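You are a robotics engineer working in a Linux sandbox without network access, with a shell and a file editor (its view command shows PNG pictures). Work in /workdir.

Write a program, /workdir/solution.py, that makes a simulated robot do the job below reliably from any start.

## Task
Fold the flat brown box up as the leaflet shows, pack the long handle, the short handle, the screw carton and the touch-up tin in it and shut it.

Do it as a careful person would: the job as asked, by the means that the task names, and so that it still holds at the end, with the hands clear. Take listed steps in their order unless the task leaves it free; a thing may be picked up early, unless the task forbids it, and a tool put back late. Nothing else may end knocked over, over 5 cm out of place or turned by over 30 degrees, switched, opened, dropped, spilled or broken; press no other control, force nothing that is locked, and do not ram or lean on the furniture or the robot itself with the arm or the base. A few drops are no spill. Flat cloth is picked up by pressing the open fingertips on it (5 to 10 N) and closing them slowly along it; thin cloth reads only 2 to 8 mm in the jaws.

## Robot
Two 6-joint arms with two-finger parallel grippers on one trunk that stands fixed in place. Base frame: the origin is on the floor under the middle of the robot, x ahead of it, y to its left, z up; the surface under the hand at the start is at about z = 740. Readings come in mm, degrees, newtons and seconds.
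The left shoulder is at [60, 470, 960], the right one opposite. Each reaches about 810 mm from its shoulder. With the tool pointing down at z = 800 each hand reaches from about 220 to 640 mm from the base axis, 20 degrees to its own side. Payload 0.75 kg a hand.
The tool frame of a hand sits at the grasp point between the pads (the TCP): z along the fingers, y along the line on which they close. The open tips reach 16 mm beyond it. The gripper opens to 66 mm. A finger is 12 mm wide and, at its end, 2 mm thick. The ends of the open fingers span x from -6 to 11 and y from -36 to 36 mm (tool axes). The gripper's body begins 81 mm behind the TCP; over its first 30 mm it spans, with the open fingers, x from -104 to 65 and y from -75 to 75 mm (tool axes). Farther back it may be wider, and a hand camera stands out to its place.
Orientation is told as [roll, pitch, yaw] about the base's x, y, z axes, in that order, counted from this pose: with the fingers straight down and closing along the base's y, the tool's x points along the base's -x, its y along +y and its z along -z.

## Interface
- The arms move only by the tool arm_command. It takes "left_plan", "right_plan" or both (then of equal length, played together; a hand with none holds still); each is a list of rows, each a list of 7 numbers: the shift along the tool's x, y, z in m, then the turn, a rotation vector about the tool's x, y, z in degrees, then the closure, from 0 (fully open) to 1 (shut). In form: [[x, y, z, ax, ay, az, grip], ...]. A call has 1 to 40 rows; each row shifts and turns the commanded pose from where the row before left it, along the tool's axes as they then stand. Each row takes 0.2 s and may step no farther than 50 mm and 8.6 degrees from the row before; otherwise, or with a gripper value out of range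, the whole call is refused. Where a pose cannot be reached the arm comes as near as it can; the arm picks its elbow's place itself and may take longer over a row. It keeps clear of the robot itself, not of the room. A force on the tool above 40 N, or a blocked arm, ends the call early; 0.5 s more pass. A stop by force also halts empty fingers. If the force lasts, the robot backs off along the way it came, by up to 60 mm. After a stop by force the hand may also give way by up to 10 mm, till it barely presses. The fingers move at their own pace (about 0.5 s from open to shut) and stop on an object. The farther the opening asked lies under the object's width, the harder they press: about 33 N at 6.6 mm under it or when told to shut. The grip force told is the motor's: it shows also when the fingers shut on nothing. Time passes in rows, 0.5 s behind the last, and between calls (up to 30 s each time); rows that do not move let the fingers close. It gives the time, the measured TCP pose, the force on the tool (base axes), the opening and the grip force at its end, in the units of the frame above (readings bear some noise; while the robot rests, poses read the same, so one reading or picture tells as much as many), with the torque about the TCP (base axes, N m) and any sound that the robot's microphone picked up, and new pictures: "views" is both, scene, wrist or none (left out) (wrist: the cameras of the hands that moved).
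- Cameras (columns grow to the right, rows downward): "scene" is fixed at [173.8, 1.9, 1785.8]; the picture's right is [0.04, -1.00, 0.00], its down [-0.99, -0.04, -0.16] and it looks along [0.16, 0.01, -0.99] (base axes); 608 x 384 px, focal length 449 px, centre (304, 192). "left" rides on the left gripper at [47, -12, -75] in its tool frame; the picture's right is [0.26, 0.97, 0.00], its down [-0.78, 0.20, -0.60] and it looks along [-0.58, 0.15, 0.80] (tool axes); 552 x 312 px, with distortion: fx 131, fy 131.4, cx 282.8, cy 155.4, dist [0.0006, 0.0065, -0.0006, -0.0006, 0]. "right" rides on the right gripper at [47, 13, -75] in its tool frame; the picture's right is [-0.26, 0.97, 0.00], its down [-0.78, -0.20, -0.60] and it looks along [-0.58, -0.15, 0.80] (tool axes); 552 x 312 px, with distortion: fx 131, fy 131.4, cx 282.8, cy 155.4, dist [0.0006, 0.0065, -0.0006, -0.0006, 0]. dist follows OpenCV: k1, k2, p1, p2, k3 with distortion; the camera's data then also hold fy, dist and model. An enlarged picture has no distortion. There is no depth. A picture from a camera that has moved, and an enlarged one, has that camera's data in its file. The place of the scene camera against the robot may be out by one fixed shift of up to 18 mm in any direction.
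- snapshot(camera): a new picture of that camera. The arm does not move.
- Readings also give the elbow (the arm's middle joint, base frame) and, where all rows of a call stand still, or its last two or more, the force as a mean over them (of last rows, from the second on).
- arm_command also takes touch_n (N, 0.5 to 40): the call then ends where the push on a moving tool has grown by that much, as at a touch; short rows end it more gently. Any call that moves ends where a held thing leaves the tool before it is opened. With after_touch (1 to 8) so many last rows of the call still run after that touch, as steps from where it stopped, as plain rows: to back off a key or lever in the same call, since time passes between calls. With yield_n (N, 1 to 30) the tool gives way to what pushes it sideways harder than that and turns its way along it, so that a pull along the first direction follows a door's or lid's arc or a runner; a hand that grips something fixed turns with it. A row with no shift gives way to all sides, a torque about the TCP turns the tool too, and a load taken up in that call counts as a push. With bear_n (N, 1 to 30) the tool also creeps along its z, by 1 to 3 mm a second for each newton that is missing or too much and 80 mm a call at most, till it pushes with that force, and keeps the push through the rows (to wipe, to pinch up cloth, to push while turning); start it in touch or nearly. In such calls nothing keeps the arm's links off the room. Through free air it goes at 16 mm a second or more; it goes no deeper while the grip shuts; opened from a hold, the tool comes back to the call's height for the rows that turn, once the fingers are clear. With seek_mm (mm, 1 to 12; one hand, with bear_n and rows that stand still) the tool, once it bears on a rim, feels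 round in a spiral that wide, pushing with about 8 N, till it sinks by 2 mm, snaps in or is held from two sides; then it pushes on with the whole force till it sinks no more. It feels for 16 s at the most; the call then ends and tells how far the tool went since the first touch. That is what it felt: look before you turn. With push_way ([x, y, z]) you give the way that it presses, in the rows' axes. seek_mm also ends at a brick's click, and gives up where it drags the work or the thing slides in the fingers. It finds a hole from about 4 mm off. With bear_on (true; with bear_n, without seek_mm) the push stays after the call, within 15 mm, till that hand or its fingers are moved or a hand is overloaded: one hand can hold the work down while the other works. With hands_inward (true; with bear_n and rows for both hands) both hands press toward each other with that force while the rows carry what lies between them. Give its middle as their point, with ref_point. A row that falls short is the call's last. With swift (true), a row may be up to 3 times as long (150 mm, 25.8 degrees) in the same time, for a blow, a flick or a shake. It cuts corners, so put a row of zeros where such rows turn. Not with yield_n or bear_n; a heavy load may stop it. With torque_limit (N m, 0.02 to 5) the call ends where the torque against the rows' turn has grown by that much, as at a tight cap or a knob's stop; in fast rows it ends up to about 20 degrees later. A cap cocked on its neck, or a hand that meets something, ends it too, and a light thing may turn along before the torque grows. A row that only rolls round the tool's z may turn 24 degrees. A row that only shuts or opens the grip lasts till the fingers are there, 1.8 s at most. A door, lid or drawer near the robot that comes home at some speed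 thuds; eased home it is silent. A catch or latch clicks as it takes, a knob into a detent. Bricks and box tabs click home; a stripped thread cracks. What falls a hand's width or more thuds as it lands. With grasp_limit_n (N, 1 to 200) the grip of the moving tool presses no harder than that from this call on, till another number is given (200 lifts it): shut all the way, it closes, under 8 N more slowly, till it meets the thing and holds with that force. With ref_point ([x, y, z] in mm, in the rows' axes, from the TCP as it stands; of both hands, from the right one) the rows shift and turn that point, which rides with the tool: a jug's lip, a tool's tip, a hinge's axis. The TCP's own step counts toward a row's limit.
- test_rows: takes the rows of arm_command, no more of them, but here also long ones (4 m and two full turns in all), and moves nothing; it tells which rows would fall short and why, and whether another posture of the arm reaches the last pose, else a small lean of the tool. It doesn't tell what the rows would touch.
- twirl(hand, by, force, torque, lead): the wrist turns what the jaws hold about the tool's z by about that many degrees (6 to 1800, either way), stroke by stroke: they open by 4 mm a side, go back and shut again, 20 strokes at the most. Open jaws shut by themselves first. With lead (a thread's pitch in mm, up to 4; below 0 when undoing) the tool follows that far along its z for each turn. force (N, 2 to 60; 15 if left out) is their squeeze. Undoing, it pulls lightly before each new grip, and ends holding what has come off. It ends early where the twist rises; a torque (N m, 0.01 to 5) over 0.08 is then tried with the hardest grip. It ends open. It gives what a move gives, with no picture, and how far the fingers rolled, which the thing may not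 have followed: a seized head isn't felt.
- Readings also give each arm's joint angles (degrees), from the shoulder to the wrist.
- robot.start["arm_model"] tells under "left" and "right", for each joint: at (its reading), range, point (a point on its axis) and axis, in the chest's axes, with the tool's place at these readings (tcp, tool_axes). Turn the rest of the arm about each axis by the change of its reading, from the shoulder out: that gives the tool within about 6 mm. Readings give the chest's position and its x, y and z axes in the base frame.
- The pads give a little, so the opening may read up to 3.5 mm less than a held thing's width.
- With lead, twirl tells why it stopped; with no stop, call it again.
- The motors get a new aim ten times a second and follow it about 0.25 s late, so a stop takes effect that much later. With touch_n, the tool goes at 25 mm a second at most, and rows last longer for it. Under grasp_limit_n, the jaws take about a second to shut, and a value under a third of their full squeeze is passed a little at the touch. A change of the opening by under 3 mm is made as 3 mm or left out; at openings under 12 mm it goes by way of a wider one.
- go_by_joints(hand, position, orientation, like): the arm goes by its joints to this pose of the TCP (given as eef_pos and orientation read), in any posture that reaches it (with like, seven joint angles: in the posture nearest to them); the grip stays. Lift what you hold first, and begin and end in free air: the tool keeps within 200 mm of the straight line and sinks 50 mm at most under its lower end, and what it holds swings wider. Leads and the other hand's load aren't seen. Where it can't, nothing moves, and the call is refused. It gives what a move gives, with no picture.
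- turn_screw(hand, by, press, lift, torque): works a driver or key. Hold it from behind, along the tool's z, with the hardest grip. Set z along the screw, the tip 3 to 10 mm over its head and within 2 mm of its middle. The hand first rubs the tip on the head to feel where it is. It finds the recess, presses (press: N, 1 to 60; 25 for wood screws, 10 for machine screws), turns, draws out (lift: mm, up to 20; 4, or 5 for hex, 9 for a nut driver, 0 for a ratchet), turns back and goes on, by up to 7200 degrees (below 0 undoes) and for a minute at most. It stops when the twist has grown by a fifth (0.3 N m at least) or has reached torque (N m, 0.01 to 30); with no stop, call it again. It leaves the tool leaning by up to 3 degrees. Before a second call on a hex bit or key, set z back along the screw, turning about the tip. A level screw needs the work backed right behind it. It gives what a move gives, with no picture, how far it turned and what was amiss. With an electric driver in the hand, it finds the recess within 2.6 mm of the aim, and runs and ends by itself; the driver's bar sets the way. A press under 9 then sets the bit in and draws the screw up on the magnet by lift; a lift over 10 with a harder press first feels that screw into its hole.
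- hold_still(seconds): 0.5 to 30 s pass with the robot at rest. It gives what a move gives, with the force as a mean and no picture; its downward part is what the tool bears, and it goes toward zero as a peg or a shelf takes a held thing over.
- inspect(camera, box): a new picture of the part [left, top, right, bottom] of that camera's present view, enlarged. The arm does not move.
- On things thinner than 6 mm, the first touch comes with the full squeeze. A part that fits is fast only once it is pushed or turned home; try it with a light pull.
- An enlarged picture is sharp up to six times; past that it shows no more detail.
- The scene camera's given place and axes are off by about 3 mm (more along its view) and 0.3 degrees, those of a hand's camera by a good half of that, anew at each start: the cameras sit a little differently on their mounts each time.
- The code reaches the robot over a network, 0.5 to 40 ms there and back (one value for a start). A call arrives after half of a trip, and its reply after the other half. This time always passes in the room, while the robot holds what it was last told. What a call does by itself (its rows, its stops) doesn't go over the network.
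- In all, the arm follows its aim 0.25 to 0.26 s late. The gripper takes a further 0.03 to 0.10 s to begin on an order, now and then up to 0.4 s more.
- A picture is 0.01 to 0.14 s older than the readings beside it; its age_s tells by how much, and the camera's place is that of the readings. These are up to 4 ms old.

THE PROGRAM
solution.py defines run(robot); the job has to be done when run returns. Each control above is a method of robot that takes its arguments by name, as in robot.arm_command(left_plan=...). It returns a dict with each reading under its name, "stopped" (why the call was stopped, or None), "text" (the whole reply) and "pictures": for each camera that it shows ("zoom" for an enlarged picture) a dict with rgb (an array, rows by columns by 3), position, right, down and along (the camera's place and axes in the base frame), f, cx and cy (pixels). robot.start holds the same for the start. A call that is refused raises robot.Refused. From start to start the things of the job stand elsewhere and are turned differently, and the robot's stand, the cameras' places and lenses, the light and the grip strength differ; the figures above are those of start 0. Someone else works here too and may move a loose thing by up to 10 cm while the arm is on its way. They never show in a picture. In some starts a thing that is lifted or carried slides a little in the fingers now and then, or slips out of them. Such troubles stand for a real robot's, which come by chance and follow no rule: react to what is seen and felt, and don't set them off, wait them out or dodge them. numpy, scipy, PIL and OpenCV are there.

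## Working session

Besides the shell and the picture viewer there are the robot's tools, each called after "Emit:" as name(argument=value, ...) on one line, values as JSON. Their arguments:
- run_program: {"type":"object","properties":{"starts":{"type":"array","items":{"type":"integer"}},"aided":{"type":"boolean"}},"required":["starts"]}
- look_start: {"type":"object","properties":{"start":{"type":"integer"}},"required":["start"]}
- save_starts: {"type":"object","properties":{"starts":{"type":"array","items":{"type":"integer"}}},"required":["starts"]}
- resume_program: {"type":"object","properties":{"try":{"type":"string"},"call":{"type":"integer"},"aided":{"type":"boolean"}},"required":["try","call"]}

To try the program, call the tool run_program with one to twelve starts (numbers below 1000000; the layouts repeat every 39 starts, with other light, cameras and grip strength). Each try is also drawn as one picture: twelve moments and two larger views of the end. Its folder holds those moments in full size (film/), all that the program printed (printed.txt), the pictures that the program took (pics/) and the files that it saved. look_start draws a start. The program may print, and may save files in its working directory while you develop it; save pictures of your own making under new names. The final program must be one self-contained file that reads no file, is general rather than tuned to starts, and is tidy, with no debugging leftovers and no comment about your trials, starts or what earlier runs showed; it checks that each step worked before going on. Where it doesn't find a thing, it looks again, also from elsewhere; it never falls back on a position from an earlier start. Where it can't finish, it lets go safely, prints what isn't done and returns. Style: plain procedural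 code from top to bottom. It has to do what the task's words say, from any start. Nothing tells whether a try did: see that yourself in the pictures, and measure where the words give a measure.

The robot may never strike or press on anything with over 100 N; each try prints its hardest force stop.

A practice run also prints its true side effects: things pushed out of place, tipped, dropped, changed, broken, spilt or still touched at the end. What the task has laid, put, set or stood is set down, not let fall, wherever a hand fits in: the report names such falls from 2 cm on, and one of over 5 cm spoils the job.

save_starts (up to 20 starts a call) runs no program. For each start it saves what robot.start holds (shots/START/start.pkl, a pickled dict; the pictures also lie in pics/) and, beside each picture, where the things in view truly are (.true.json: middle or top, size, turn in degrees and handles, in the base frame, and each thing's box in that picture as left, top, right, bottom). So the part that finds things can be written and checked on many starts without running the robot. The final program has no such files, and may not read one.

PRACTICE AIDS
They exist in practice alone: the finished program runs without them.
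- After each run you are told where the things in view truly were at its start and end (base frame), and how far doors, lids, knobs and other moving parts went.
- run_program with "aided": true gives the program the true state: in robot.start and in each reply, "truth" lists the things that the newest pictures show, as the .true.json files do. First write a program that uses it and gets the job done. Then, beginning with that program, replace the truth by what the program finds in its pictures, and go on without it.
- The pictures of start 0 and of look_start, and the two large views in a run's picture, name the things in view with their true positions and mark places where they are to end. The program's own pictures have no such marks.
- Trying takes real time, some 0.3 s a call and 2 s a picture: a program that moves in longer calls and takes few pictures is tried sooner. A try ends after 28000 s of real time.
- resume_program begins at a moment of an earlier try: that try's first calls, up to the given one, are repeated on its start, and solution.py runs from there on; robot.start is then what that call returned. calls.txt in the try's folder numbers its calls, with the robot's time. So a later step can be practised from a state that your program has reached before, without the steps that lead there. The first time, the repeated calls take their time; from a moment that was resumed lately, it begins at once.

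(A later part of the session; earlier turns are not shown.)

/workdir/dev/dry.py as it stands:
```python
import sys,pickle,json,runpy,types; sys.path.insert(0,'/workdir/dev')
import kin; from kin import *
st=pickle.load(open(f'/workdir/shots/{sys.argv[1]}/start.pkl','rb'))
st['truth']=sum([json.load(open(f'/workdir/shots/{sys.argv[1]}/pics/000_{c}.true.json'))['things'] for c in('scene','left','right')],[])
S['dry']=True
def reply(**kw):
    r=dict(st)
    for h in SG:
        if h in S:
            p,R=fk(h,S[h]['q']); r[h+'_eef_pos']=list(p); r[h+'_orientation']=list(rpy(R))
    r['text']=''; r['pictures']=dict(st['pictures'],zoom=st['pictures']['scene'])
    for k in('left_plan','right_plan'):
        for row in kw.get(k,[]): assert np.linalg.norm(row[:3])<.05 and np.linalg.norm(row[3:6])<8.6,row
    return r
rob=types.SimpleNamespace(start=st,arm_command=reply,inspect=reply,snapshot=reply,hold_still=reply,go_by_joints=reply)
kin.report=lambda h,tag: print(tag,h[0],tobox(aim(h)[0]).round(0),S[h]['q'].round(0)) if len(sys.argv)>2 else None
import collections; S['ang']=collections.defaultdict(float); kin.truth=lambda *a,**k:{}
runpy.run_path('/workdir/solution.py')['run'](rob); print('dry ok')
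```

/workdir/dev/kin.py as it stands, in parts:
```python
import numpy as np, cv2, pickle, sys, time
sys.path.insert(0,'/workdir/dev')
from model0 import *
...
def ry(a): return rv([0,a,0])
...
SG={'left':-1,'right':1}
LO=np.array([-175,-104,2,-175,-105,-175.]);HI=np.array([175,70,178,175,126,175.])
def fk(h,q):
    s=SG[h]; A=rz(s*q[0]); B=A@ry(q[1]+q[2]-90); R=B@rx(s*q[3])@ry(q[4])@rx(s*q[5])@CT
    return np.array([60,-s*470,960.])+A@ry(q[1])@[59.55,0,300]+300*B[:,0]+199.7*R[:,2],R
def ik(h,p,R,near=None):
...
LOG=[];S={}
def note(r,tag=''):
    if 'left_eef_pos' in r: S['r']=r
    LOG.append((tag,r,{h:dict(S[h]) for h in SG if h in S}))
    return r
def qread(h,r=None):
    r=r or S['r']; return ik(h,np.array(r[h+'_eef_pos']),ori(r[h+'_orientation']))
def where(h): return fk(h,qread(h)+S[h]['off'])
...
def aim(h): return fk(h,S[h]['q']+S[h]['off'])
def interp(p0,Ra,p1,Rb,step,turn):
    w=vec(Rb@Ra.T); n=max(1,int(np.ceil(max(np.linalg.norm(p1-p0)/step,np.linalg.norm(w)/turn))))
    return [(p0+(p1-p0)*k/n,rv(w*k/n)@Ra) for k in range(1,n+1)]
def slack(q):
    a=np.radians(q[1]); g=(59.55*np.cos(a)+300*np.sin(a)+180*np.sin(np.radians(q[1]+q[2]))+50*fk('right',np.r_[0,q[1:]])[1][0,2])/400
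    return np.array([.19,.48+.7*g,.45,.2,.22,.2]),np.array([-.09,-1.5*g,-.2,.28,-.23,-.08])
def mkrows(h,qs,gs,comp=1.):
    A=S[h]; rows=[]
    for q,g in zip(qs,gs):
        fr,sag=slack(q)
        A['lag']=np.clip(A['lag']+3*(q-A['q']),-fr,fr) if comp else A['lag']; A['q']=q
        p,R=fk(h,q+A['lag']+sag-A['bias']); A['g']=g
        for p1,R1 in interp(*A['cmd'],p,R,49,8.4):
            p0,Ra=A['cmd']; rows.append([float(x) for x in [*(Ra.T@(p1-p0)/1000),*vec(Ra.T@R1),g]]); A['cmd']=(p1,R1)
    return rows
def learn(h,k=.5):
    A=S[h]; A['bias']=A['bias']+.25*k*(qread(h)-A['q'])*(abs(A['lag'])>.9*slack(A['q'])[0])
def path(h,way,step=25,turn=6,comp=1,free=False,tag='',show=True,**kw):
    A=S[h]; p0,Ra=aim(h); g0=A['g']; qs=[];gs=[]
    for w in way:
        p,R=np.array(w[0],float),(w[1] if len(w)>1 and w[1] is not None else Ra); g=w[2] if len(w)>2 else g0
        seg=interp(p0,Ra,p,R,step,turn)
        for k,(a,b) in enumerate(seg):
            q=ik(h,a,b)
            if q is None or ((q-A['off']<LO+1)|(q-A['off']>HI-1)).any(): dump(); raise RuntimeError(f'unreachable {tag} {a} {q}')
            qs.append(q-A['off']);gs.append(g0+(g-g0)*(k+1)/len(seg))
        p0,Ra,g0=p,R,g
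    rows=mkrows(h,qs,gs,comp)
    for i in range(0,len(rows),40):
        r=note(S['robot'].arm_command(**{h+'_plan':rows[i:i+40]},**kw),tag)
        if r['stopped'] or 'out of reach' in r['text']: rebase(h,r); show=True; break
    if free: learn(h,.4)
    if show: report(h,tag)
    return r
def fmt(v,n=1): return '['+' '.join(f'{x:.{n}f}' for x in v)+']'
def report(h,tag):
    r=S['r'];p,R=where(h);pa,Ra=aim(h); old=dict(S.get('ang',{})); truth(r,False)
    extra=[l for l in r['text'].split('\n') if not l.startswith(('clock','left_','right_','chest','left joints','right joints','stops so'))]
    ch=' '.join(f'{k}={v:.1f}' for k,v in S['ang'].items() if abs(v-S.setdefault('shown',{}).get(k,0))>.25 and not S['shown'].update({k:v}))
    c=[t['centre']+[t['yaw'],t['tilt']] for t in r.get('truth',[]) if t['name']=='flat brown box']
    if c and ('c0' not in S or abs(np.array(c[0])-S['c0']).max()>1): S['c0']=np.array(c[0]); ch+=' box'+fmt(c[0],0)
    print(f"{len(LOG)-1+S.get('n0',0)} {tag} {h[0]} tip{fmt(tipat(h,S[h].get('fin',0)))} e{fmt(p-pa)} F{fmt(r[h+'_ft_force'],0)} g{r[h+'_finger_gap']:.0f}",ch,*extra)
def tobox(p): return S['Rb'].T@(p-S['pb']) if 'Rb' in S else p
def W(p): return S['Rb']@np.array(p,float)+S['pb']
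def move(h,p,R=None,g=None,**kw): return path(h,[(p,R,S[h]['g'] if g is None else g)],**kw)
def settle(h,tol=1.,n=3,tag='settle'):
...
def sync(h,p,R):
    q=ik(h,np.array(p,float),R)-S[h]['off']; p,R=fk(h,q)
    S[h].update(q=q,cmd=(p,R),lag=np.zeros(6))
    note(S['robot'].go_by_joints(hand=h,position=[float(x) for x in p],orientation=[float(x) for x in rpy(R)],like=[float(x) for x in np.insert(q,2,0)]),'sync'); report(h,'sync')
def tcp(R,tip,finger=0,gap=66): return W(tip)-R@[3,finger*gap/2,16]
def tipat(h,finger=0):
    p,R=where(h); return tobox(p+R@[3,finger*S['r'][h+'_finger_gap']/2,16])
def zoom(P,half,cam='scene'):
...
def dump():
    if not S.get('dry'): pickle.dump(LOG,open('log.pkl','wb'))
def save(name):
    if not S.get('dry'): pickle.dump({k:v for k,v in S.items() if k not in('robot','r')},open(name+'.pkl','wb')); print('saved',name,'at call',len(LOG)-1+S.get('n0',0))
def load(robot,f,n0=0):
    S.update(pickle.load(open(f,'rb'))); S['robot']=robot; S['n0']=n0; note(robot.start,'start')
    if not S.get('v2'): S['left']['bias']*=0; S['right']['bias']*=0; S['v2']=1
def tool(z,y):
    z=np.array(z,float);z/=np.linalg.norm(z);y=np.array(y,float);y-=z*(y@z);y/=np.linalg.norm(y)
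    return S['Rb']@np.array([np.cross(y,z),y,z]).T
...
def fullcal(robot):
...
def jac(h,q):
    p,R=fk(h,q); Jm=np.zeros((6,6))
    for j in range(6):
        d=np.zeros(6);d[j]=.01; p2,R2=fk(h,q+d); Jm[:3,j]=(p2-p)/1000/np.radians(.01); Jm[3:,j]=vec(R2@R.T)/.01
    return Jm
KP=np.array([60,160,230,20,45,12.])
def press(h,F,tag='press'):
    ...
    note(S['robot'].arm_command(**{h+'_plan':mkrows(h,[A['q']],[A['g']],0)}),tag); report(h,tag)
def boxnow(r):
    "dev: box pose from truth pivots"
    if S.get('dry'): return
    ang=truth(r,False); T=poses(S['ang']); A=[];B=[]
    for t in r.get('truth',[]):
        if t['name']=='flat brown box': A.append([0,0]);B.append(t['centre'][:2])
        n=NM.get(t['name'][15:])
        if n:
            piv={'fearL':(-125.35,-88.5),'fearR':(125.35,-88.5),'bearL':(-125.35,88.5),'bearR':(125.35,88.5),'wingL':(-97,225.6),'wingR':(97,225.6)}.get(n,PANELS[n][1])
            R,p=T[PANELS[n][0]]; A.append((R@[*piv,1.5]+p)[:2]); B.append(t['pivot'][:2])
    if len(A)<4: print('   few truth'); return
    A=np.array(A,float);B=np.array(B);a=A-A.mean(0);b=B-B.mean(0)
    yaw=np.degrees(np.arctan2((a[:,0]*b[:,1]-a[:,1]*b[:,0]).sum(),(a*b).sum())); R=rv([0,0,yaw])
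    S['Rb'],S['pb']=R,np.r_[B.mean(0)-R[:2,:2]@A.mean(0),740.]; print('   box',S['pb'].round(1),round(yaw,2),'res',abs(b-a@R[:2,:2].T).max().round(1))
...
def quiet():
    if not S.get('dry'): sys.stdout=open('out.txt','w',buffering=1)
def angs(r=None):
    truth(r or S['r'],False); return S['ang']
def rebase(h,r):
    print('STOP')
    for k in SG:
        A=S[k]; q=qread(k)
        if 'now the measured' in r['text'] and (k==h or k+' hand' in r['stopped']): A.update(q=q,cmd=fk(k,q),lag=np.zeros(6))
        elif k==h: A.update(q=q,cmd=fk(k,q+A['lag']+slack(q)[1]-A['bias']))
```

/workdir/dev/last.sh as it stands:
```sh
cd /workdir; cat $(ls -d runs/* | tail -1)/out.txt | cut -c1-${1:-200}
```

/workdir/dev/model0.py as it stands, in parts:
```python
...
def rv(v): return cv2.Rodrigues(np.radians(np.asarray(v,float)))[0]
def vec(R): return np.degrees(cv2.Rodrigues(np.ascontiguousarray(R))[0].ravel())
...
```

```bash
cd /workdir
python3 - <<'E'
s=open('/workdir/dev/kin.py').read()
a=s.index("def mkrows"); b=s.index("def learn(")
s=s[:a]+'''def mkrows(h,qs,gs,comp=1.,Fs=None):
    A=S[h]; rows=[]
    for i,(q,g) in enumerate(zip(qs,gs)):
        fr,sag=slack(q); F=A.get('F',np.zeros(3)) if Fs is None else Fs[i]
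        dq=np.degrees(jac(h,q)[:3].T@F/KP) if F.any() else np.zeros(6)
        if comp: A['lag']=np.clip(A['lag']+3*(q-A['q'])+1.5*(dq-A.get('dq',0)),-fr,fr)
        A.update(q=q,F=F,dq=dq,g=g)
        p,R=fk(h,q+dq+A['lag']+sag-A['bias'])
        for p1,R1 in interp(*A['cmd'],p,R,49,8.4):
            p0,Ra=A['cmd']; rows.append([float(x) for x in [*(Ra.T@(p1-p0)/1000),*vec(Ra.T@R1),g]]); A['cmd']=(p1,R1)
    return rows
'''+s[b:]
a=s.index("def path("); b=s.index("def fmt")
s=s[:a]+'''def path(h,way,step=25,turn=6,comp=1,free=False,tag='',show=True,**kw):
    A=S[h]; p0,Ra=aim(h); g0=A['g']; F0=A.get('F',np.zeros(3)); qs=[];gs=[];Fs=[]
    for w in way:
        w=list(w)+[None]*3
        p,R,g,F=np.array(w[0],float),Ra if w[1] is None else w[1],g0 if w[2] is None else w[2],np.zeros(3) if w[3] is None else S['Rb']@w[3]
        n=max(len(interp(p0,Ra,p,R,step,turn)),int(np.linalg.norm(F-F0)/5))
        for k in range(1,n+1):
            a=p0+(p-p0)*k/n; q=ik(h,a,rv(vec(R@Ra.T)*k/n)@Ra)
            if q is None or ((q-A['off']<LO+1)|(q-A['off']>HI-1)).any(): dump(); raise RuntimeError(f'unreachable {tag} {a} {q}')
            qs.append(q-A['off']);gs.append(g0+(g-g0)*k/n);Fs.append(F0+(F-F0)*k/n)
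        p0,Ra,g0,F0=p,R,g,F
    rows=mkrows(h,qs,gs,comp,Fs)
    for i in range(0,len(rows),40):
        r=note(S['robot'].arm_command(**{h+'_plan':rows[i:i+40]},**kw),tag)
        if r['stopped'] or 'out of reach' in r['text']: rebase(h,r); show=True; break
    if free: learn(h,.4)
    if show: report(h,tag)
    return r
'''+s[b:]
s=s.replace("def move(h,p,R=None,g=None,**kw): return path(h,[(p,R,S[h]['g'] if g is None else g)],**kw)","def move(h,p,R=None,g=None,F=None,**kw): return path(h,[(p,R,g,F)],**kw)")
a=s.index("KP=np.array"); b=s.index("def boxnow")
s=s[:a]+'''KP=np.array([130,180,350,80,200,20.])
def press(h,F,tag='press'): return move(h,aim(h)[0],F=F,tag=tag)
'''+s[b:]
s=s.replace("A.update(q=q,cmd=fk(k,q),lag=np.zeros(6))","A.update(q=q,cmd=fk(k,q),lag=np.zeros(6),F=np.zeros(3),dq=0)")
s=s.replace("S[h].update(q=q,cmd=(p,R),lag=np.zeros(6))","S[h].update(q=q,cmd=(p,R),lag=np.zeros(6),F=np.zeros(3),dq=0)")
s=s.replace("F{fmt(r[h+'_ft_force'],0)} g","F{fmt(r[h+'_ft_force'],0)} o{fmt(r[[k for k in SG if k!=h][0]+'_ft_force'],0)} g")
open('/workdir/dev/kin.py','w').write(s)
E
cat > solution.py <<'E'
import sys; sys.path.insert(0,'/workdir/dev')
from kin import *
def cs(a): return np.cos(np.radians(a)),np.sin(np.radians(a))
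def run(robot):
    quiet()
    if S.get('dry'): fullcal(robot)
    else: load(robot,'/workdir/runs/012_start3/held.pkl',34)
    L,Rr='left','right'
    RL=tool([.1,-.45,-1],[1,0,0])
    move(L,tcp(aim(L)[1],[0,50,30]));move(L,tcp(RL,[15,-10,30]),RL);move(L,tcp(RL,[15,-10,4]),step=10);press(L,[0,0,-22])
    boxnow(zoom(W([0,0,0]),200)); save('held')
    R=tool([np.tan(np.radians(10)),.1,-1],[-1,0,0]); S[Rr]['fin']=1
    def T(s,z): return tcp(R,[-101.5-s,-25,z],1)
    def A(r,a): c,s=cs(a); return T(r*c+s,1.5+r*s-c)
    move(Rr,T(54,80),R); move(Rr,T(54,10),step=10)
    path(Rr,[(T(s,z),) for s,z in [(52,-1.5),(46,-1)]],step=3,tag='in')
    move(Rr,A(47,0),F=[18,0,-2],tag='load')
    for a in (0,5,10,15,20,30,40,50):
        c,s=cs(a); N,Tn=18,min(6,a*.4)
        move(Rr,A(47,a),F=[N*c+Tn*s,0,-N*s+Tn*c],step=3,tag='arc')
    move(Rr,A(60,45),step=3,tag='rel')
    move(Rr,T(56,5),step=4,tag='under')
    for a in (45,90,120,150,175):
        path(Rr,[(A(32,b),None,0 if b<60 else min(.6,(b-60)/100)) for b in range(a-40 if a>45 else 10,a+1,5)],step=8,tag='push',views='wrist')
    zoom(W([-60,0,20]),130)
    move(Rr,T(-32,70),step=8,tag='up');zoom(W([-60,0,20]),130)
    note(robot.hold_still(seconds=30)); report(Rr,'hold')
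    dump()
E
python3 dev/dry.py 3 | tail -1
```

```text
dry ok
```

Emit:
resume_program(try="012_start3", call=34, aided=true)

```text
start 3: the program ran to its end; ended at 145 s after 28 calls; force stops 1, the hardest at 40 N; side effects: none; picture: runs/020_start3/film.png
truly, at the start (base frame, mm): flat brown box middle [390.0, 8.0, 741.0], turned -2.0 degrees; long handle middle [390.0, -291.0, 748.0], turned 86.0 degrees; flat brown box inside top [390.0, 10.0, 743.0], turned -2.0 degrees; short handle middle [464.0, -269.0, 748.0], turned -97.0 degrees; screw carton middle [571.0, -197.0, 750.0], turned -23.0 degrees; touch-up tin middle [543.0, -325.0, 751.0], turned 74.0 degrees; flat brown box left side middle [264.0, 12.0, 741.0], turned to 0.0 degrees (shut 90.0, open 0.0); flat brown box left front ear middle [260.0, -105.0, 741.0], turned to -0.0 degrees (shut 90.0, open 0.0); flat brown box left back ear middle [268.0, 127.0, 741.0], turned to 0.0 degrees (shut 90.0, open 0.0); flat brown box front wall middle [386.0, -108.0, 741.0], turned to -0.0 degrees (shut 90.0, open 0.0); flat brown box wall top middle [385.0, -135.0, 741.0], turned to -0.0 degrees (shut 90.0, open 0.0); flat brown box back wall middle [393.0, 124.0, 741.0], turned to -0.0 degrees (shut 90.0, open 0.0); flat brown box inner wall middle [384.0, -162.0, 741.0], turned to 0.0 degrees (shut 90.0, open 0.0); flat brown box right side middle [515.0, 4.0, 741.0], turned to 0.0 degrees (shut 90.0, open 0.0); flat brown box left lid wing middle [281.0, 241.0, 741.0], turned to 0.0 degrees (shut 90.0, open 0.0); flat brown box right front ear middle [511.0, -113.0, 741.0], turned to -0.0 degrees (shut 90.0, open 0.0)
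truly, at the end (base frame, mm): flat brown box middle [428.0, 0.0, 742.0], turned -1.0 degrees; long handle middle [390.0, -291.0, 748.0], turned 86.0 degrees; flat brown box inside top [428.0, 2.0, 743.0], turned -1.0 degrees; short handle middle [464.0, -269.0, 748.0], turned -97.0 degrees; screw carton middle [571.0, -197.0, 750.0], turned -23.0 degrees; touch-up tin middle [543.0, -325.0, 751.0], turned 74.0 degrees; flat brown box left side middle [302.0, 1.0, 742.0], turned to 0.0 degrees (shut 90.0, open 0.0); flat brown box right side middle [554.0, -1.0, 742.0], turned to 0.0 degrees (shut 90.0, open 0.0); flat brown box back wall middle [429.0, 116.0, 741.0], turned to -0.0 degrees (shut 90.0, open 0.0); flat brown box front wall middle [427.0, -116.0, 742.0], turned to 0.1 degrees (shut 90.0, open 0.0); flat brown box left front ear middle [301.0, -116.0, 742.0], turned to 0.0 degrees (shut 90.0, open 0.0); flat brown box left back ear middle [304.0, 116.0, 742.0], turned to 0.1 degrees (shut 90.0, open 0.0); flat brown box wall top middle [426.0, -143.0, 742.0], turned to 0.0 degrees (shut 90.0, open 0.0); flat brown box right back ear middle [555.0, 114.0, 742.0], turned to 0.0 degrees (shut 90.0, open 0.0); flat brown box right front ear middle [552.0, -119.0, 742.0], turned to 0.0 degrees (shut 90.0, open 0.0); flat brown box inner wall middle [426.0, -170.0, 742.0], turned to -0.0 degrees (shut 90.0, open 0.0)
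truly, parts that move: flat brown box left side turns from 90 (shut) to 0 (open) degrees: 0 at the start, 0 to 0 on the way, 0 at the end; flat brown box left front ear turns from 90 (shut) to 0 (open) degrees: -0 at the start, -0 to -0 on the way, 0 at the end; flat brown box left back ear turns from 90 (shut) to 0 (open) degrees: 0 at the start, 0 to 0.1 on the way, 0.1 at the end; flat brown box front wall turns from 90 (shut) to 0 (open) degrees: -0 at the start, -0 to 0.1 on the way, 0.1 at the end; flat brown box wall top turns from 90 (shut) to 0 (open) degrees: -0 at the start, -0 to -0 on the way, 0 at the end; flat brown box back wall turns from 90 (shut) to 0 (open) degrees: -0 at the start, -0 to -0 on the way, -0 at the end; flat brown box inner wall turns from 90 (shut) to 0 (open) degrees: 0 at the start, 0 to 0 on the way, -0 at the end; flat brown box right side turns from 90 (shut) to 0 (open) degrees: 0 at the start, 0 to 0 on the way, 0 at the end
```

```bash
sh /workdir/dev/last.sh
```

```text
35  l tip[-1.2 49.2 29.6] e[-1.2 -0.7 -0.4] F[0 -0 -4] o[3 3 -1] g0  box[414 -3 742 -2 0]
36  l tip[15.9 -9.4 29.9] e[0.9 0.5 -0.1] F[-8 8 2] o[3 2 -1] g0 
37  l tip[17.6 -11.5 7.1] e[2.4 -1.5 3.1] F[-3 3 4] o[3 2 -2] g0 
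38 press l tip[18.1 -11.8 7.1] e[2.9 -1.7 3.0] F[6 -7 32] o[4 2 -2] g0 
   box [414.4  -3.2 740. ] -2.29 res 0.9
saved held at call 39
40  r tip[-156.4 -26.6 79.6] e[-0.9 -1.6 -0.6] F[-5 -10 0] o[4 -6 33] g66 
41  r tip[-157.2 -24.6 10.2] e[-1.6 0.3 0.0] F[3 2 3] o[4 -6 33] g66 
42 in r tip[-151.7 -24.1 -0.5] e[-4.0 1.0 0.3] F[-6 -9 5] o[5 -5 32] g66 
STOP
43 load r tip[-143.2 -27.0 -0.2] e[0.0 0.0 0.0] F[-0 -1 -1] o[0 -0 0] g66  box[424 -3 741 -1 0] stopped in row 3 (left hand): the force on the tool passed its limit at 40 N (the readings are from afte
44 arc r tip[-115.8 -28.4 14.0] e[31.9 -6.9 14.2] F[-1 -3 -5] o[-0 1 1] g66 
45 arc r tip[-114.2 -27.1 20.7] e[33.3 -5.8 17.0] F[-1 -2 -6] o[-1 1 -0] g66 
46 arc r tip[-114.0 -27.1 26.0] e[33.1 -5.8 18.2] F[-1 -1 -5] o[-1 1 -0] g66 
47 arc r tip[-112.2 -27.8 29.8] e[34.2 -6.7 17.8] F[-1 -2 -6] o[-1 2 0] g66 
48 arc r tip[-110.0 -27.3 33.0] e[35.1 -6.3 17.2] F[1 2 -5] o[-1 1 -0] g66 
49 arc r tip[-109.7 -31.9 34.1] e[32.1 -10.4 10.6] F[-1 -2 -5] o[-2 1 -0] g66 
50 arc r tip[-108.3 -32.4 37.2] e[29.0 -10.6 6.7] F[-2 -2 -5] o[-0 0 -1] g66 
51 arc r tip[-107.1 -34.1 38.1] e[24.7 -11.9 1.6] F[-2 -2 -4] o[0 -0 -0] g66 
52 rel r tip[-147.3 -17.9 53.4] e[-2.3 6.1 10.1] F[5 10 -5] o[-0 0 -0] g66 
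53 under r tip[-159.4 -17.5 15.8] e[-1.5 6.6 10.7] F[0 2 4] o[0 0 -0] g66 
54 push r tip[-127.3 -18.9 33.1] e[-2.2 5.4 9.6] F[-1 -2 -5] o[-0 1 -0] g66 
55 push r tip[-97.4 -16.9 48.2] e[-4.3 7.7 12.9] F[-9 -11 0] o[0 0 0] g46 
56 push r tip[-79.1 -11.9 47.4] e[-11.8 13.4 14.2] F[-13 -10 3] o[3 4 -1] g26 
57 push r tip[-72.5 -6.2 38.5] e[-17.1 19.4 16.7] F[-17 -9 7] o[5 5 -2] g26  box[426 -1 741 -1 0]
58 push r tip[-68.4 -1.9 35.3] e[-17.5 23.6 26.7] F[-20 -11 16] o[10 6 -4] g26  box[428 1 741 -1 0]
STOP
60 up r tip[-68.8 -3.6 35.7] e[0.0 0.0 0.0] F[-11 3 0] o[8 2 -2] g26  right hand out of reach, approached as far as the arm can: row 2 (row 2: the arm would meet the other arm; short by 7.0 mm and 0.0
62 hold r tip[-68.4 -5.1 38.3] e[0.5 -1.5 2.6] F[-12 2 -1] o[13 -0 0] g26 
```

```bash
cd /workdir
python3 - <<'E'
s=open('/workdir/dev/kin.py').read()
a=s.index("def rebase"); 
s=s[:a]+'''def rebase(h,r):
    print('STOP')
    for k in SG:
        A=S[k]; q=qread(k)
        if 'now the measured' in r['text'] and (k==h or k+' hand' in r['stopped']): A.update(q=q,cmd=fk(k,q+slack(q)[1]-A['bias']),lag=np.zeros(6),F=np.zeros(3),dq=0)
        elif k==h: A.update(q=q,cmd=fk(k,q+A['lag']+slack(q)[1]-A['bias']))
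def cs(a): return np.cos(np.radians(a)),np.sin(np.radians(a))
'''
s=s.replace("g{r[h+'_finger_gap']:.0f}\"","g{r[h+'_finger_gap']:.1f}/{r[h+'_grasp_force']:.0f} M{fmt(r[h+'_torque'],1)}\"")
open('/workdir/dev/kin.py','w').write(s)
E
cat > solution.py <<'E'
import sys; sys.path.insert(0,'/workdir/dev')
from kin import *
def run(robot):
    quiet()
    if S.get('dry'): fullcal(robot)
    else: load(robot,'/workdir/runs/009_start3/cal.pkl',23)
    L,Rr='left','right'; S[Rr]['fin']=1
    def Rt(phi): c,s=cs(phi); return S['Rb']@ry(phi)@S['Rb'].T@tool([0,.1,-1],[-1,0,0])
    def I(phi,gap,dz=0): R=Rt(phi); return tcp(R,[-101.5+15,-40,3.5+dz],-1,gap),R
    move(Rr,*I(-1.5,66,80)); move(Rr,*I(-1.5,66,8),step=15); move(Rr,*I(-1.5,66),step=3)
    press(Rr,[0,0,-18]); print(tipat(Rr,-1).round(1),vec(where(Rr)[1]@Rt(0).T).round(1))
    move(Rr,*I(-1.5,62),g=.1,F=[0,0,-18],grasp_limit_n=14,tag='close',views='wrist')
    move(Rr,*I(-1.5,62),g=1,F=[0,0,-18],tag='close',views='wrist')
    for th in (5,10,20,30,45,60):
        c,s=cs(th); e=np.array([47*c+s+15,1.5+47*s-c-3]); phi=np.degrees(np.arctan2(e[1],e[0]))
        move(Rr,*I(phi,np.hypot(*e)),F=[0,0,-16],turn=3,tag=f'rot{th}',views='wrist')
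    move(Rr,*I(phi,66),g=0,F=[0,0,-16],tag='open')
    move(Rr,*I(phi,66,40));zoom(W([-60,0,20]),130)
    dump()
E
python3 dev/dry.py 3 | tail -1
```

```text
dry ok
```

Emit:
resume_program(try="009_start3", call=23, aided=true)

```text
start 3: the program ran to its end; ended at 86 s after 15 calls; force stops 0; side effects: none; picture: runs/021_start3/film.png
truly, at the start (base frame, mm): flat brown box middle [390.0, 8.0, 741.0], turned -2.0 degrees; long handle middle [390.0, -291.0, 748.0], turned 86.0 degrees; flat brown box inside top [390.0, 10.0, 743.0], turned -2.0 degrees; short handle middle [464.0, -269.0, 748.0], turned -97.0 degrees; screw carton middle [571.0, -197.0, 750.0], turned -23.0 degrees; touch-up tin middle [543.0, -325.0, 751.0], turned 74.0 degrees; flat brown box left side middle [264.0, 12.0, 741.0], turned to 0.0 degrees (shut 90.0, open 0.0); flat brown box left front ear middle [260.0, -105.0, 741.0], turned to -0.0 degrees (shut 90.0, open 0.0); flat brown box left back ear middle [268.0, 127.0, 741.0], turned to 0.0 degrees (shut 90.0, open 0.0); flat brown box front wall middle [386.0, -108.0, 741.0], turned to -0.0 degrees (shut 90.0, open 0.0); flat brown box wall top middle [385.0, -135.0, 741.0], turned to -0.0 degrees (shut 90.0, open 0.0); flat brown box back wall middle [393.0, 124.0, 741.0], turned to -0.0 degrees (shut 90.0, open 0.0); flat brown box inner wall middle [384.0, -162.0, 741.0], turned to 0.0 degrees (shut 90.0, open 0.0); flat brown box right side middle [515.0, 4.0, 741.0], turned to 0.0 degrees (shut 90.0, open 0.0); flat brown box left lid wing middle [281.0, 241.0, 741.0], turned to 0.0 degrees (shut 90.0, open 0.0); flat brown box right front ear middle [511.0, -113.0, 741.0], turned to -0.0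 degrees (shut 90.0, open 0.0)
truly, at the end (base frame, mm): flat brown box middle [372.0, -2.0, 742.0], turned -3.0 degrees; long handle middle [390.0, -291.0, 748.0], turned 86.0 degrees; flat brown box inside top [373.0, 0.0, 743.0], turned -3.0 degrees; short handle middle [464.0, -269.0, 748.0], turned -97.0 degrees; screw carton middle [571.0, -197.0, 750.0], turned -23.0 degrees; touch-up tin middle [543.0, -325.0, 751.0], turned 74.0 degrees; flat brown box left side middle [247.0, 4.0, 742.0], turned to 0.5 degrees (shut 90.0, open 0.0); flat brown box left front ear middle [241.0, -113.0, 742.0], turned to 0.0 degrees (shut 90.0, open 0.0); flat brown box front wall middle [367.0, -118.0, 742.0], turned to -0.2 degrees (shut 90.0, open 0.0); flat brown box wall top middle [365.0, -145.0, 742.0], turned to 0.1 degrees (shut 90.0, open 0.0); flat brown box left back ear middle [253.0, 119.0, 742.0], turned to 1.3 degrees (shut 90.0, open 0.0); flat brown box inner wall middle [364.0, -172.0, 742.0], turned to 0.1 degrees (shut 90.0, open 0.0); flat brown box back wall middle [378.0, 114.0, 742.0], turned to 0.0 degrees (shut 90.0, open 0.0); flat brown box right side middle [498.0, -8.0, 742.0], turned to -0.0 degrees (shut 90.0, open 0.0); flat brown box lid flap middle [389.0, 330.0, 742.0], turned to 0.0 degrees (shut 90.0, open 0.0); flat brown box left lid wing middle [269.0, 233.0, 742.0], turned to 0.0 degrees (shut 90.0, open 0.0)
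truly, parts that move: flat brown box left side turns from 90 (shut) to 0 (open) degrees: 0 at the start, 0 to 3.9 on the way, 0.5 at the end; flat brown box left front ear turns from 90 (shut) to 0 (open) degrees: -0 at the start, -0 to -0 on the way, 0 at the end; flat brown box left back ear turns from 90 (shut) to 0 (open) degrees: 0 at the start, 0 to 1.3 on the way, 1.3 at the end; flat brown box front wall turns from 90 (shut) to 0 (open) degrees: -0 at the start, -0.2 to -0 on the way, -0.2 at the end; flat brown box wall top turns from 90 (shut) to 0 (open) degrees: -0 at the start, -0 to 0.1 on the way, 0.1 at the end; flat brown box back wall turns from 90 (shut) to 0 (open) degrees: -0 at the start, -0 to -0 on the way, 0 at the end; flat brown box inner wall turns from 90 (shut) to 0 (open) degrees: 0 at the start, 0 to 0.1 on the way, 0.1 at the end; flat brown box right side turns from 90 (shut) to 0 (open) degrees: 0 at the start, 0 to 0 on the way, -0 at the end
```

```bash
sh /workdir/dev/last.sh
```

```text
24  r tip[-153.5 -40.8 81.5] e[-0.9 -1.0 -0.5] F[-4 -11 -0] o[1 -1 -2] g66.0/0 M[0.1 -0.1 0.0]  box[390 8 741 -2 0]
25  r tip[-154.1 -39.2 9.7] e[-1.6 0.8 -0.1] F[-0 -1 2] o[2 -1 -1] g66.0/0 M[0.0 -0.1 -0.0] 
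26  r tip[-155.0 -41.4 1.2] e[-2.5 -1.2 -0.8] F[-1 -2 3] o[2 -2 -1] g66.0/0 M[-0.1 0.1 0.0] 
27 press r tip[-154.2 -40.5 0.7] e[-1.8 -0.5 -1.2] F[1 2 30] o[2 -0 0] g65.9/0 M[-0.4 -0.9 -0.2] 
[-88.4 -40.5   2.2] [ 0.  -1.3 -0. ]
28 close r tip[-149.5 -40.7 1.0] e[-1.7 -0.5 -1.0] F[-7 -11 25] o[2 -0 -0] g60.7/0 M[0.0 -0.8 -0.0] 
29 close r tip[-147.6 -40.7 1.1] e[-0.7 -0.4 -1.0] F[-4 -8 24] o[1 0 -2] g58.7/12 M[-0.0 -0.9 -0.0] 
30 rot5 r tip[-147.5 -40.8 4.2] e[-0.8 -0.7 -1.0] F[-6 -11 23] o[1 -1 -1] g58.5/15 M[0.1 -0.7 -0.1] sideL=3.9
31 rot10 r tip[-131.8 -41.3 5.7] e[5.0 -1.5 -2.3] F[2 -3 18] o[2 -1 -0] g39.5/1 M[-0.2 -0.2 0.1] sideL=0.6 box[387 7 741 -2 0]
32 rot20 r tip[-118.7 -43.2 6.4] e[6.2 -3.4 -5.9] F[-0 -7 16] o[2 -1 -1] g18.0/1 M[0.1 -0.4 0.0]  box[380 5 741 -3 0]
33 rot30 r tip[-113.2 -46.3 2.1] e[1.4 -6.1 -12.1] F[-4 -6 12] o[0 -1 -1] g0.0/8 M[0.1 -0.2 -0.1]  box[371 2 741 -4 0]
34 rot45 r tip[-113.1 -46.4 2.1] e[-2.2 -6.0 -17.0] F[-7 -6 8] o[2 -0 -0] g0.0/8 M[0.1 -0.1 -0.0] 
35 rot60 r tip[-111.8 -48.3 2.1] e[-5.7 -7.7 -21.0] F[-10 -10 8] o[2 -2 -0] g0.0/8 M[0.0 -0.1 -0.1]  box[371 0 741 -4 0]
36 open r tip[-136.5 -39.2 47.7] e[-3.6 0.5 -1.7] F[8 10 9] o[0 -0 -0] g64.2/0 M[-0.1 0.1 0.1] 
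37  r tip[-136.0 -39.6 88.9] e[-2.4 0.5 -0.9] F[8 9 -4] o[1 -1 0] g65.9/0 M[0.1 -0.2 -0.1] bearL=1.3 box[372 -2 742 -3 0]
```

```bash
cd /workdir; cat > solution.py <<'E'
import sys; sys.path.insert(0,'/workdir/dev')
from kin import *
def run(robot):
    quiet()
    if S.get('dry'): fullcal(robot)
    else: load(robot,'/workdir/runs/009_start3/cal.pkl',23)
    L,Rr='left','right'; S[Rr]['fin']=1
    def Rt(phi): c,s=cs(phi); return S['Rb']@ry(phi)@S['Rb'].T@tool([0,0,-1],[-1,0,0])
    def I(phi,gap,dz=0): R=Rt(phi); return tcp(R,[-101.5+15,-40,3.5+dz],-1,gap),R
    for N in (7,14):
        move(Rr,*I(-2.5,66,80),g=0); move(Rr,*I(-2.5,66,8),step=15,show=False); move(Rr,*I(-2.5,66),step=3,show=False)
        press(Rr,[0,0,-18]); print(tipat(Rr,-1).round(1),vec(where(Rr)[1]@Rt(0).T).round(1))
        move(Rr,*I(-2.5,62),g=.1,F=[0,0,-18],grasp_limit_n=N,tag='close')
        move(Rr,*I(-2.5,62),g=1,F=[0,0,-18],tag='close')
        for phi in np.arange(-1.5,14,1):
            move(Rr,*I(phi,61),F=[0,0,-16],turn=3,tag=f'rot{phi}',show=False)
            a=angs()['sideL']; o,i=tipat(Rr,1),tipat(Rr,-1); r=S['r']
            print(phi,a,'outer',fmt(o[::2]),'inner',fmt(i[::2]),'rel',round(o[2]-47*cs(a)[1],2),r['right_finger_gap'],r['right_grasp_force'],fmt(r['right_ft_force'],0),r['right_torque'][1],round(r['clock'],1))
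            if r['right_finger_gap']<54: break
            if abs(phi-1.5)<.1: LOG.append(('z',robot.inspect(camera=Rr,box=[300,100,380,145]),None))
        move(Rr,*I(phi,66),g=0,F=[0,0,-16],tag='open')
        move(Rr,*I(0,66,40));boxnow(zoom(W([-60,0,20]),200))
    dump()
E
python3 dev/dry.py 3 2>&1| tail -1
```

```text
dry ok
```

Emit:
resume_program(try="009_start3", call=23, aided=true)

```text
start 3: the program ran to its end; ended at 109 s after 42 calls; force stops 0; side effects: none; picture: runs/022_start3/film.png
truly, at the start (base frame, mm): flat brown box middle [390.0, 8.0, 741.0], turned -2.0 degrees; long handle middle [390.0, -291.0, 748.0], turned 86.0 degrees; flat brown box inside top [390.0, 10.0, 743.0], turned -2.0 degrees; short handle middle [464.0, -269.0, 748.0], turned -97.0 degrees; screw carton middle [571.0, -197.0, 750.0], turned -23.0 degrees; touch-up tin middle [543.0, -325.0, 751.0], turned 74.0 degrees; flat brown box left side middle [264.0, 12.0, 741.0], turned to 0.0 degrees (shut 90.0, open 0.0); flat brown box left front ear middle [260.0, -105.0, 741.0], turned to -0.0 degrees (shut 90.0, open 0.0); flat brown box left back ear middle [268.0, 127.0, 741.0], turned to 0.0 degrees (shut 90.0, open 0.0); flat brown box front wall middle [386.0, -108.0, 741.0], turned to -0.0 degrees (shut 90.0, open 0.0); flat brown box wall top middle [385.0, -135.0, 741.0], turned to -0.0 degrees (shut 90.0, open 0.0); flat brown box back wall middle [393.0, 124.0, 741.0], turned to -0.0 degrees (shut 90.0, open 0.0); flat brown box inner wall middle [384.0, -162.0, 741.0], turned to 0.0 degrees (shut 90.0, open 0.0); flat brown box right side middle [515.0, 4.0, 741.0], turned to 0.0 degrees (shut 90.0, open 0.0); flat brown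 box left lid wing middle [281.0, 241.0, 741.0], turned to 0.0 degrees (shut 90.0, open 0.0); flat brown box right front ear middle [511.0, -113.0, 741.0], turned to -0.0 degrees (shut 90.0, open 0.0)
truly, at the end (base frame, mm): flat brown box middle [387.0, 5.0, 741.0], turned -2.0 degrees; long handle middle [390.0, -291.0, 748.0], turned 86.0 degrees; flat brown box inside top [387.0, 6.0, 743.0], turned -2.0 degrees; short handle middle [464.0, -269.0, 748.0], turned -97.0 degrees; screw carton middle [571.0, -197.0, 750.0], turned -23.0 degrees; touch-up tin middle [543.0, -325.0, 751.0], turned 74.0 degrees; flat brown box left side middle [262.0, 9.0, 742.0], turned to 0.1 degrees (shut 90.0, open 0.0); flat brown box left front ear middle [258.0, -108.0, 742.0], turned to 0.0 degrees (shut 90.0, open 0.0); flat brown box front wall middle [383.0, -111.0, 742.0], turned to 0.0 degrees (shut 90.0, open 0.0); flat brown box left back ear middle [266.0, 124.0, 742.0], turned to 0.1 degrees (shut 90.0, open 0.0); flat brown box wall top middle [382.0, -138.0, 742.0], turned to -0.0 degrees (shut 90.0, open 0.0); flat brown box inner wall middle [381.0, -165.0, 742.0], turned to -0.0 degrees (shut 90.0, open 0.0); flat brown box back wall middle [391.0, 120.0, 741.0], turned to 0.0 degrees (shut 90.0, open 0.0); flat brown box left lid wing middle [280.0, 238.0, 742.0], turned to 0.0 degrees (shut 90.0, open 0.0); flat brown box lid flap middle [399.0, 337.0, 742.0], turned to 0.0 degrees (shut 90.0, open 0.0); flat brown box right side middle [513.0, 0.0, 742.0], turned to 0.0 degrees (shut 90.0, open 0.0)
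truly, parts that move: flat brown box left side turns from 90 (shut) to 0 (open) degrees: 0 at the start, 0 to 14.8 on the way, 0.1 at the end; flat brown box left front ear turns from 90 (shut) to 0 (open) degrees: -0 at the start, -0 to -0 on the way, 0 at the end; flat brown box left back ear turns from 90 (shut) to 0 (open) degrees: 0 at the start, 0 to 0.1 on the way, 0.1 at the end; flat brown box front wall turns from 90 (shut) to 0 (open) degrees: -0 at the start, -0 to -0 on the way, 0 at the end; flat brown box wall top turns from 90 (shut) to 0 (open) degrees: -0 at the start, -0 to -0 on the way, -0 at the end; flat brown box back wall turns from 90 (shut) to 0 (open) degrees: -0 at the start, -0 to -0 on the way, 0 at the end; flat brown box inner wall turns from 90 (shut) to 0 (open) degrees: 0 at the start, 0 to 0 on the way, -0 at the end; flat brown box right side turns from 90 (shut) to 0 (open) degrees: 0 at the start, 0 to 0 on the way, 0 at the end
```

```bash
sh /workdir/dev/last.sh 130
```

```text
24  r tip[-153.6 -41.8 80.2] e[-1.2 -1.9 -0.6] F[-4 -11 0] o[1 -1 -2] g66.0/0 M[-0.0 0.1 -0.0]  box[390 8 741 -2 0]
27 press r tip[-154.0 -40.1 -1.1] e[-1.5 -0.1 -1.7] F[-0 0 27] o[2 -0 0] g66.0/0 M[-0.2 -0.9 -0.1] 
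[-88.  -40.2   1.8] [-0.1 -2.5 -0. ]
28 close r tip[-148.7 -40.3 -0.7] e[-1.1 -0.1 -1.5] F[-5 -9 23] o[2 -0 -0] g60.3/0 M[0.1 -0.8 0.0] 
29 close r tip[-147.7 -40.1 -0.6] e[-0.6 0.0 -1.5] F[-4 -6 24] o[1 -1 -0] g59.2/6 M[0.0 -0.7 -0.0] 
-1.5 1.2 outer [-147.6 0.3] inner [-88.5 1.9] rel -0.7 59.2 5.4 [-5 -8 20] -0.74 76.5
-0.5 2.4 outer [-147.6 1.3] inner [-88.5 1.9] rel -0.69 59.1 5.0 [-5 -9 21] -0.77 77.2
0.5 3.9 outer [-147.6 2.4] inner [-88.5 1.8] rel -0.78 59.1 5.5 [-5 -8 23] -0.94 77.9
1.5 4.8 outer [-147.5 3.2] inner [-88.4 1.8] rel -0.77 59.1 5.5 [-5 -9 20] -0.81 78.7
2.5 6.3 outer [-147.4 4.4] inner [-88.4 1.8] rel -0.76 59.0 5.3 [-6 -9 24] -0.96 79.4
3.5 7.2 outer [-147.4 5.2] inner [-88.5 1.8] rel -0.74 59.0 5.2 [-6 -8 19] -0.86 80.1
4.5 8.6 outer [-147.1 6.6] inner [-88.4 1.9] rel -0.38 58.9 5.1 [-4 -8 20] -0.82 80.8
5.5 8.9 outer [-147.0 7.4] inner [-88.4 1.8] rel 0.08 58.9 5.1 [-5 -9 19] -0.83 81.6
6.5 0.0 outer [-132.2 6.3] inner [-91.7 1.8] rel 6.34 40.8 1.3 [3 -1 18] -0.28 82.9
40 open r tip[-153.8 -39.3 9.6] e[-2.1 0.6 -1.6] F[4 6 22] o[2 -1 -1] g65.0/0 M[-0.3 -0.5 -0.1] 
41  r tip[-153.6 -38.3 43.6] e[-1.1 1.4 -0.1] F[5 11 -3] o[1 -1 -0] g65.7/0 M[0.2 -0.1 0.0]  box[389 6 742 -2 0]
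   box [388.6   6.6 740. ] -1.92 res 0.9
43  r tip[-154.2 -41.1 78.8] e[-1.8 -1.1 -2.1] F[2 4 -4] o[0 0 1] g65.7/0 M[0.2 -0.1 0.0] 
46 press r tip[-153.9 -40.2 -1.1] e[-1.7 -0.2 -1.7] F[-0 3 30] o[1 -1 -0] g65.6/0 M[-0.3 -1.0 -0.1] 
[-88.4 -40.4   1.8] [-0.3 -2.5 -0.2]
47 close r tip[-147.4 -40.5 -0.7] e[-0.5 -0.3 -1.6] F[-3 -1 24] o[1 -1 -1] g58.9/1 M[-0.3 -0.6 -0.0] 
48 close r tip[-147.0 -40.3 -0.7] e[-0.3 -0.2 -1.6] F[-2 -1 28] o[1 -0 -1] g58.5/15 M[-0.4 -0.8 -0.0] 
-1.5 1.1 outer [-147.0 0.2] inner [-88.6 1.8] rel -0.69 58.4 14.7 [-5 -8 21] -0.76 97.4
-0.5 2.4 outer [-147.3 1.5] inner [-88.9 2.1] rel -0.43 58.4 14.2 [-5 -10 20] -0.73 98.2
0.5 3.9 outer [-147.3 2.6] inner [-89.0 1.8] rel -0.63 58.3 14.3 [-6 -8 20] -0.77 98.9
1.5 4.9 outer [-147.2 3.4] inner [-89.0 1.8] rel -0.66 58.3 14.1 [-6 -8 19] -0.79 99.6
2.5 6.2 outer [-147.2 4.2] inner [-88.9 1.7] rel -0.83 58.3 13.7 [-6 -8 20] -0.78 100.4
3.5 7.2 outer [-147.1 5.1] inner [-89.0 1.7] rel -0.81 58.2 13.5 [-5 -8 19] -0.76 101.1
4.5 8.7 outer [-146.8 6.3] inner [-88.9 1.7] rel -0.84 58.1 13.8 [-4 -7 21] -0.87 101.8
5.5 9.6 outer [-146.7 7.1] inner [-88.9 1.7] rel -0.77 58.1 13.7 [-5 -9 20] -0.85 102.5
6.5 11.0 outer [-146.6 8.2] inner [-89.0 1.8] rel -0.77 58.0 13.7 [-6 -7 19] -0.85 103.3
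7.5 12.3 outer [-146.3 9.2] inner [-88.9 1.8] rel -0.77 57.9 13.2 [-4 -6 22] -0.99 104.0
8.5 13.3 outer [-146.0 10.0] inner [-88.8 1.6] rel -0.83 57.8 12.7 [-6 -10 20] -0.86 104.7
9.5 14.8 outer [-145.8 11.6] inner [-88.8 1.8] rel -0.44 57.8 12.5 [-6 -10 20] -0.86 105.4
10.5 0.0 outer [-130.6 9.0] inner [-92.5 2.1] rel 9.01 38.7 0.7 [-0 -5 17] -0.4 106.7
63 open r tip[-153.8 -39.6 14.4] e[-3.1 0.3 -1.4] F[3 6 21] o[0 -0 -2] g64.5/0 M[-0.3 -0.4 -0.0]  box[387 6 741 -2 0]
64  r tip[-153.9 -39.3 44.2] e[-1.5 0.7 0.5] F[6 11 -2] o[1 0 0] g65.6/0 M[-0.2 0.2 0.0] 
   box [387.2   4.6 740. ] -2.13 res 1.2
```

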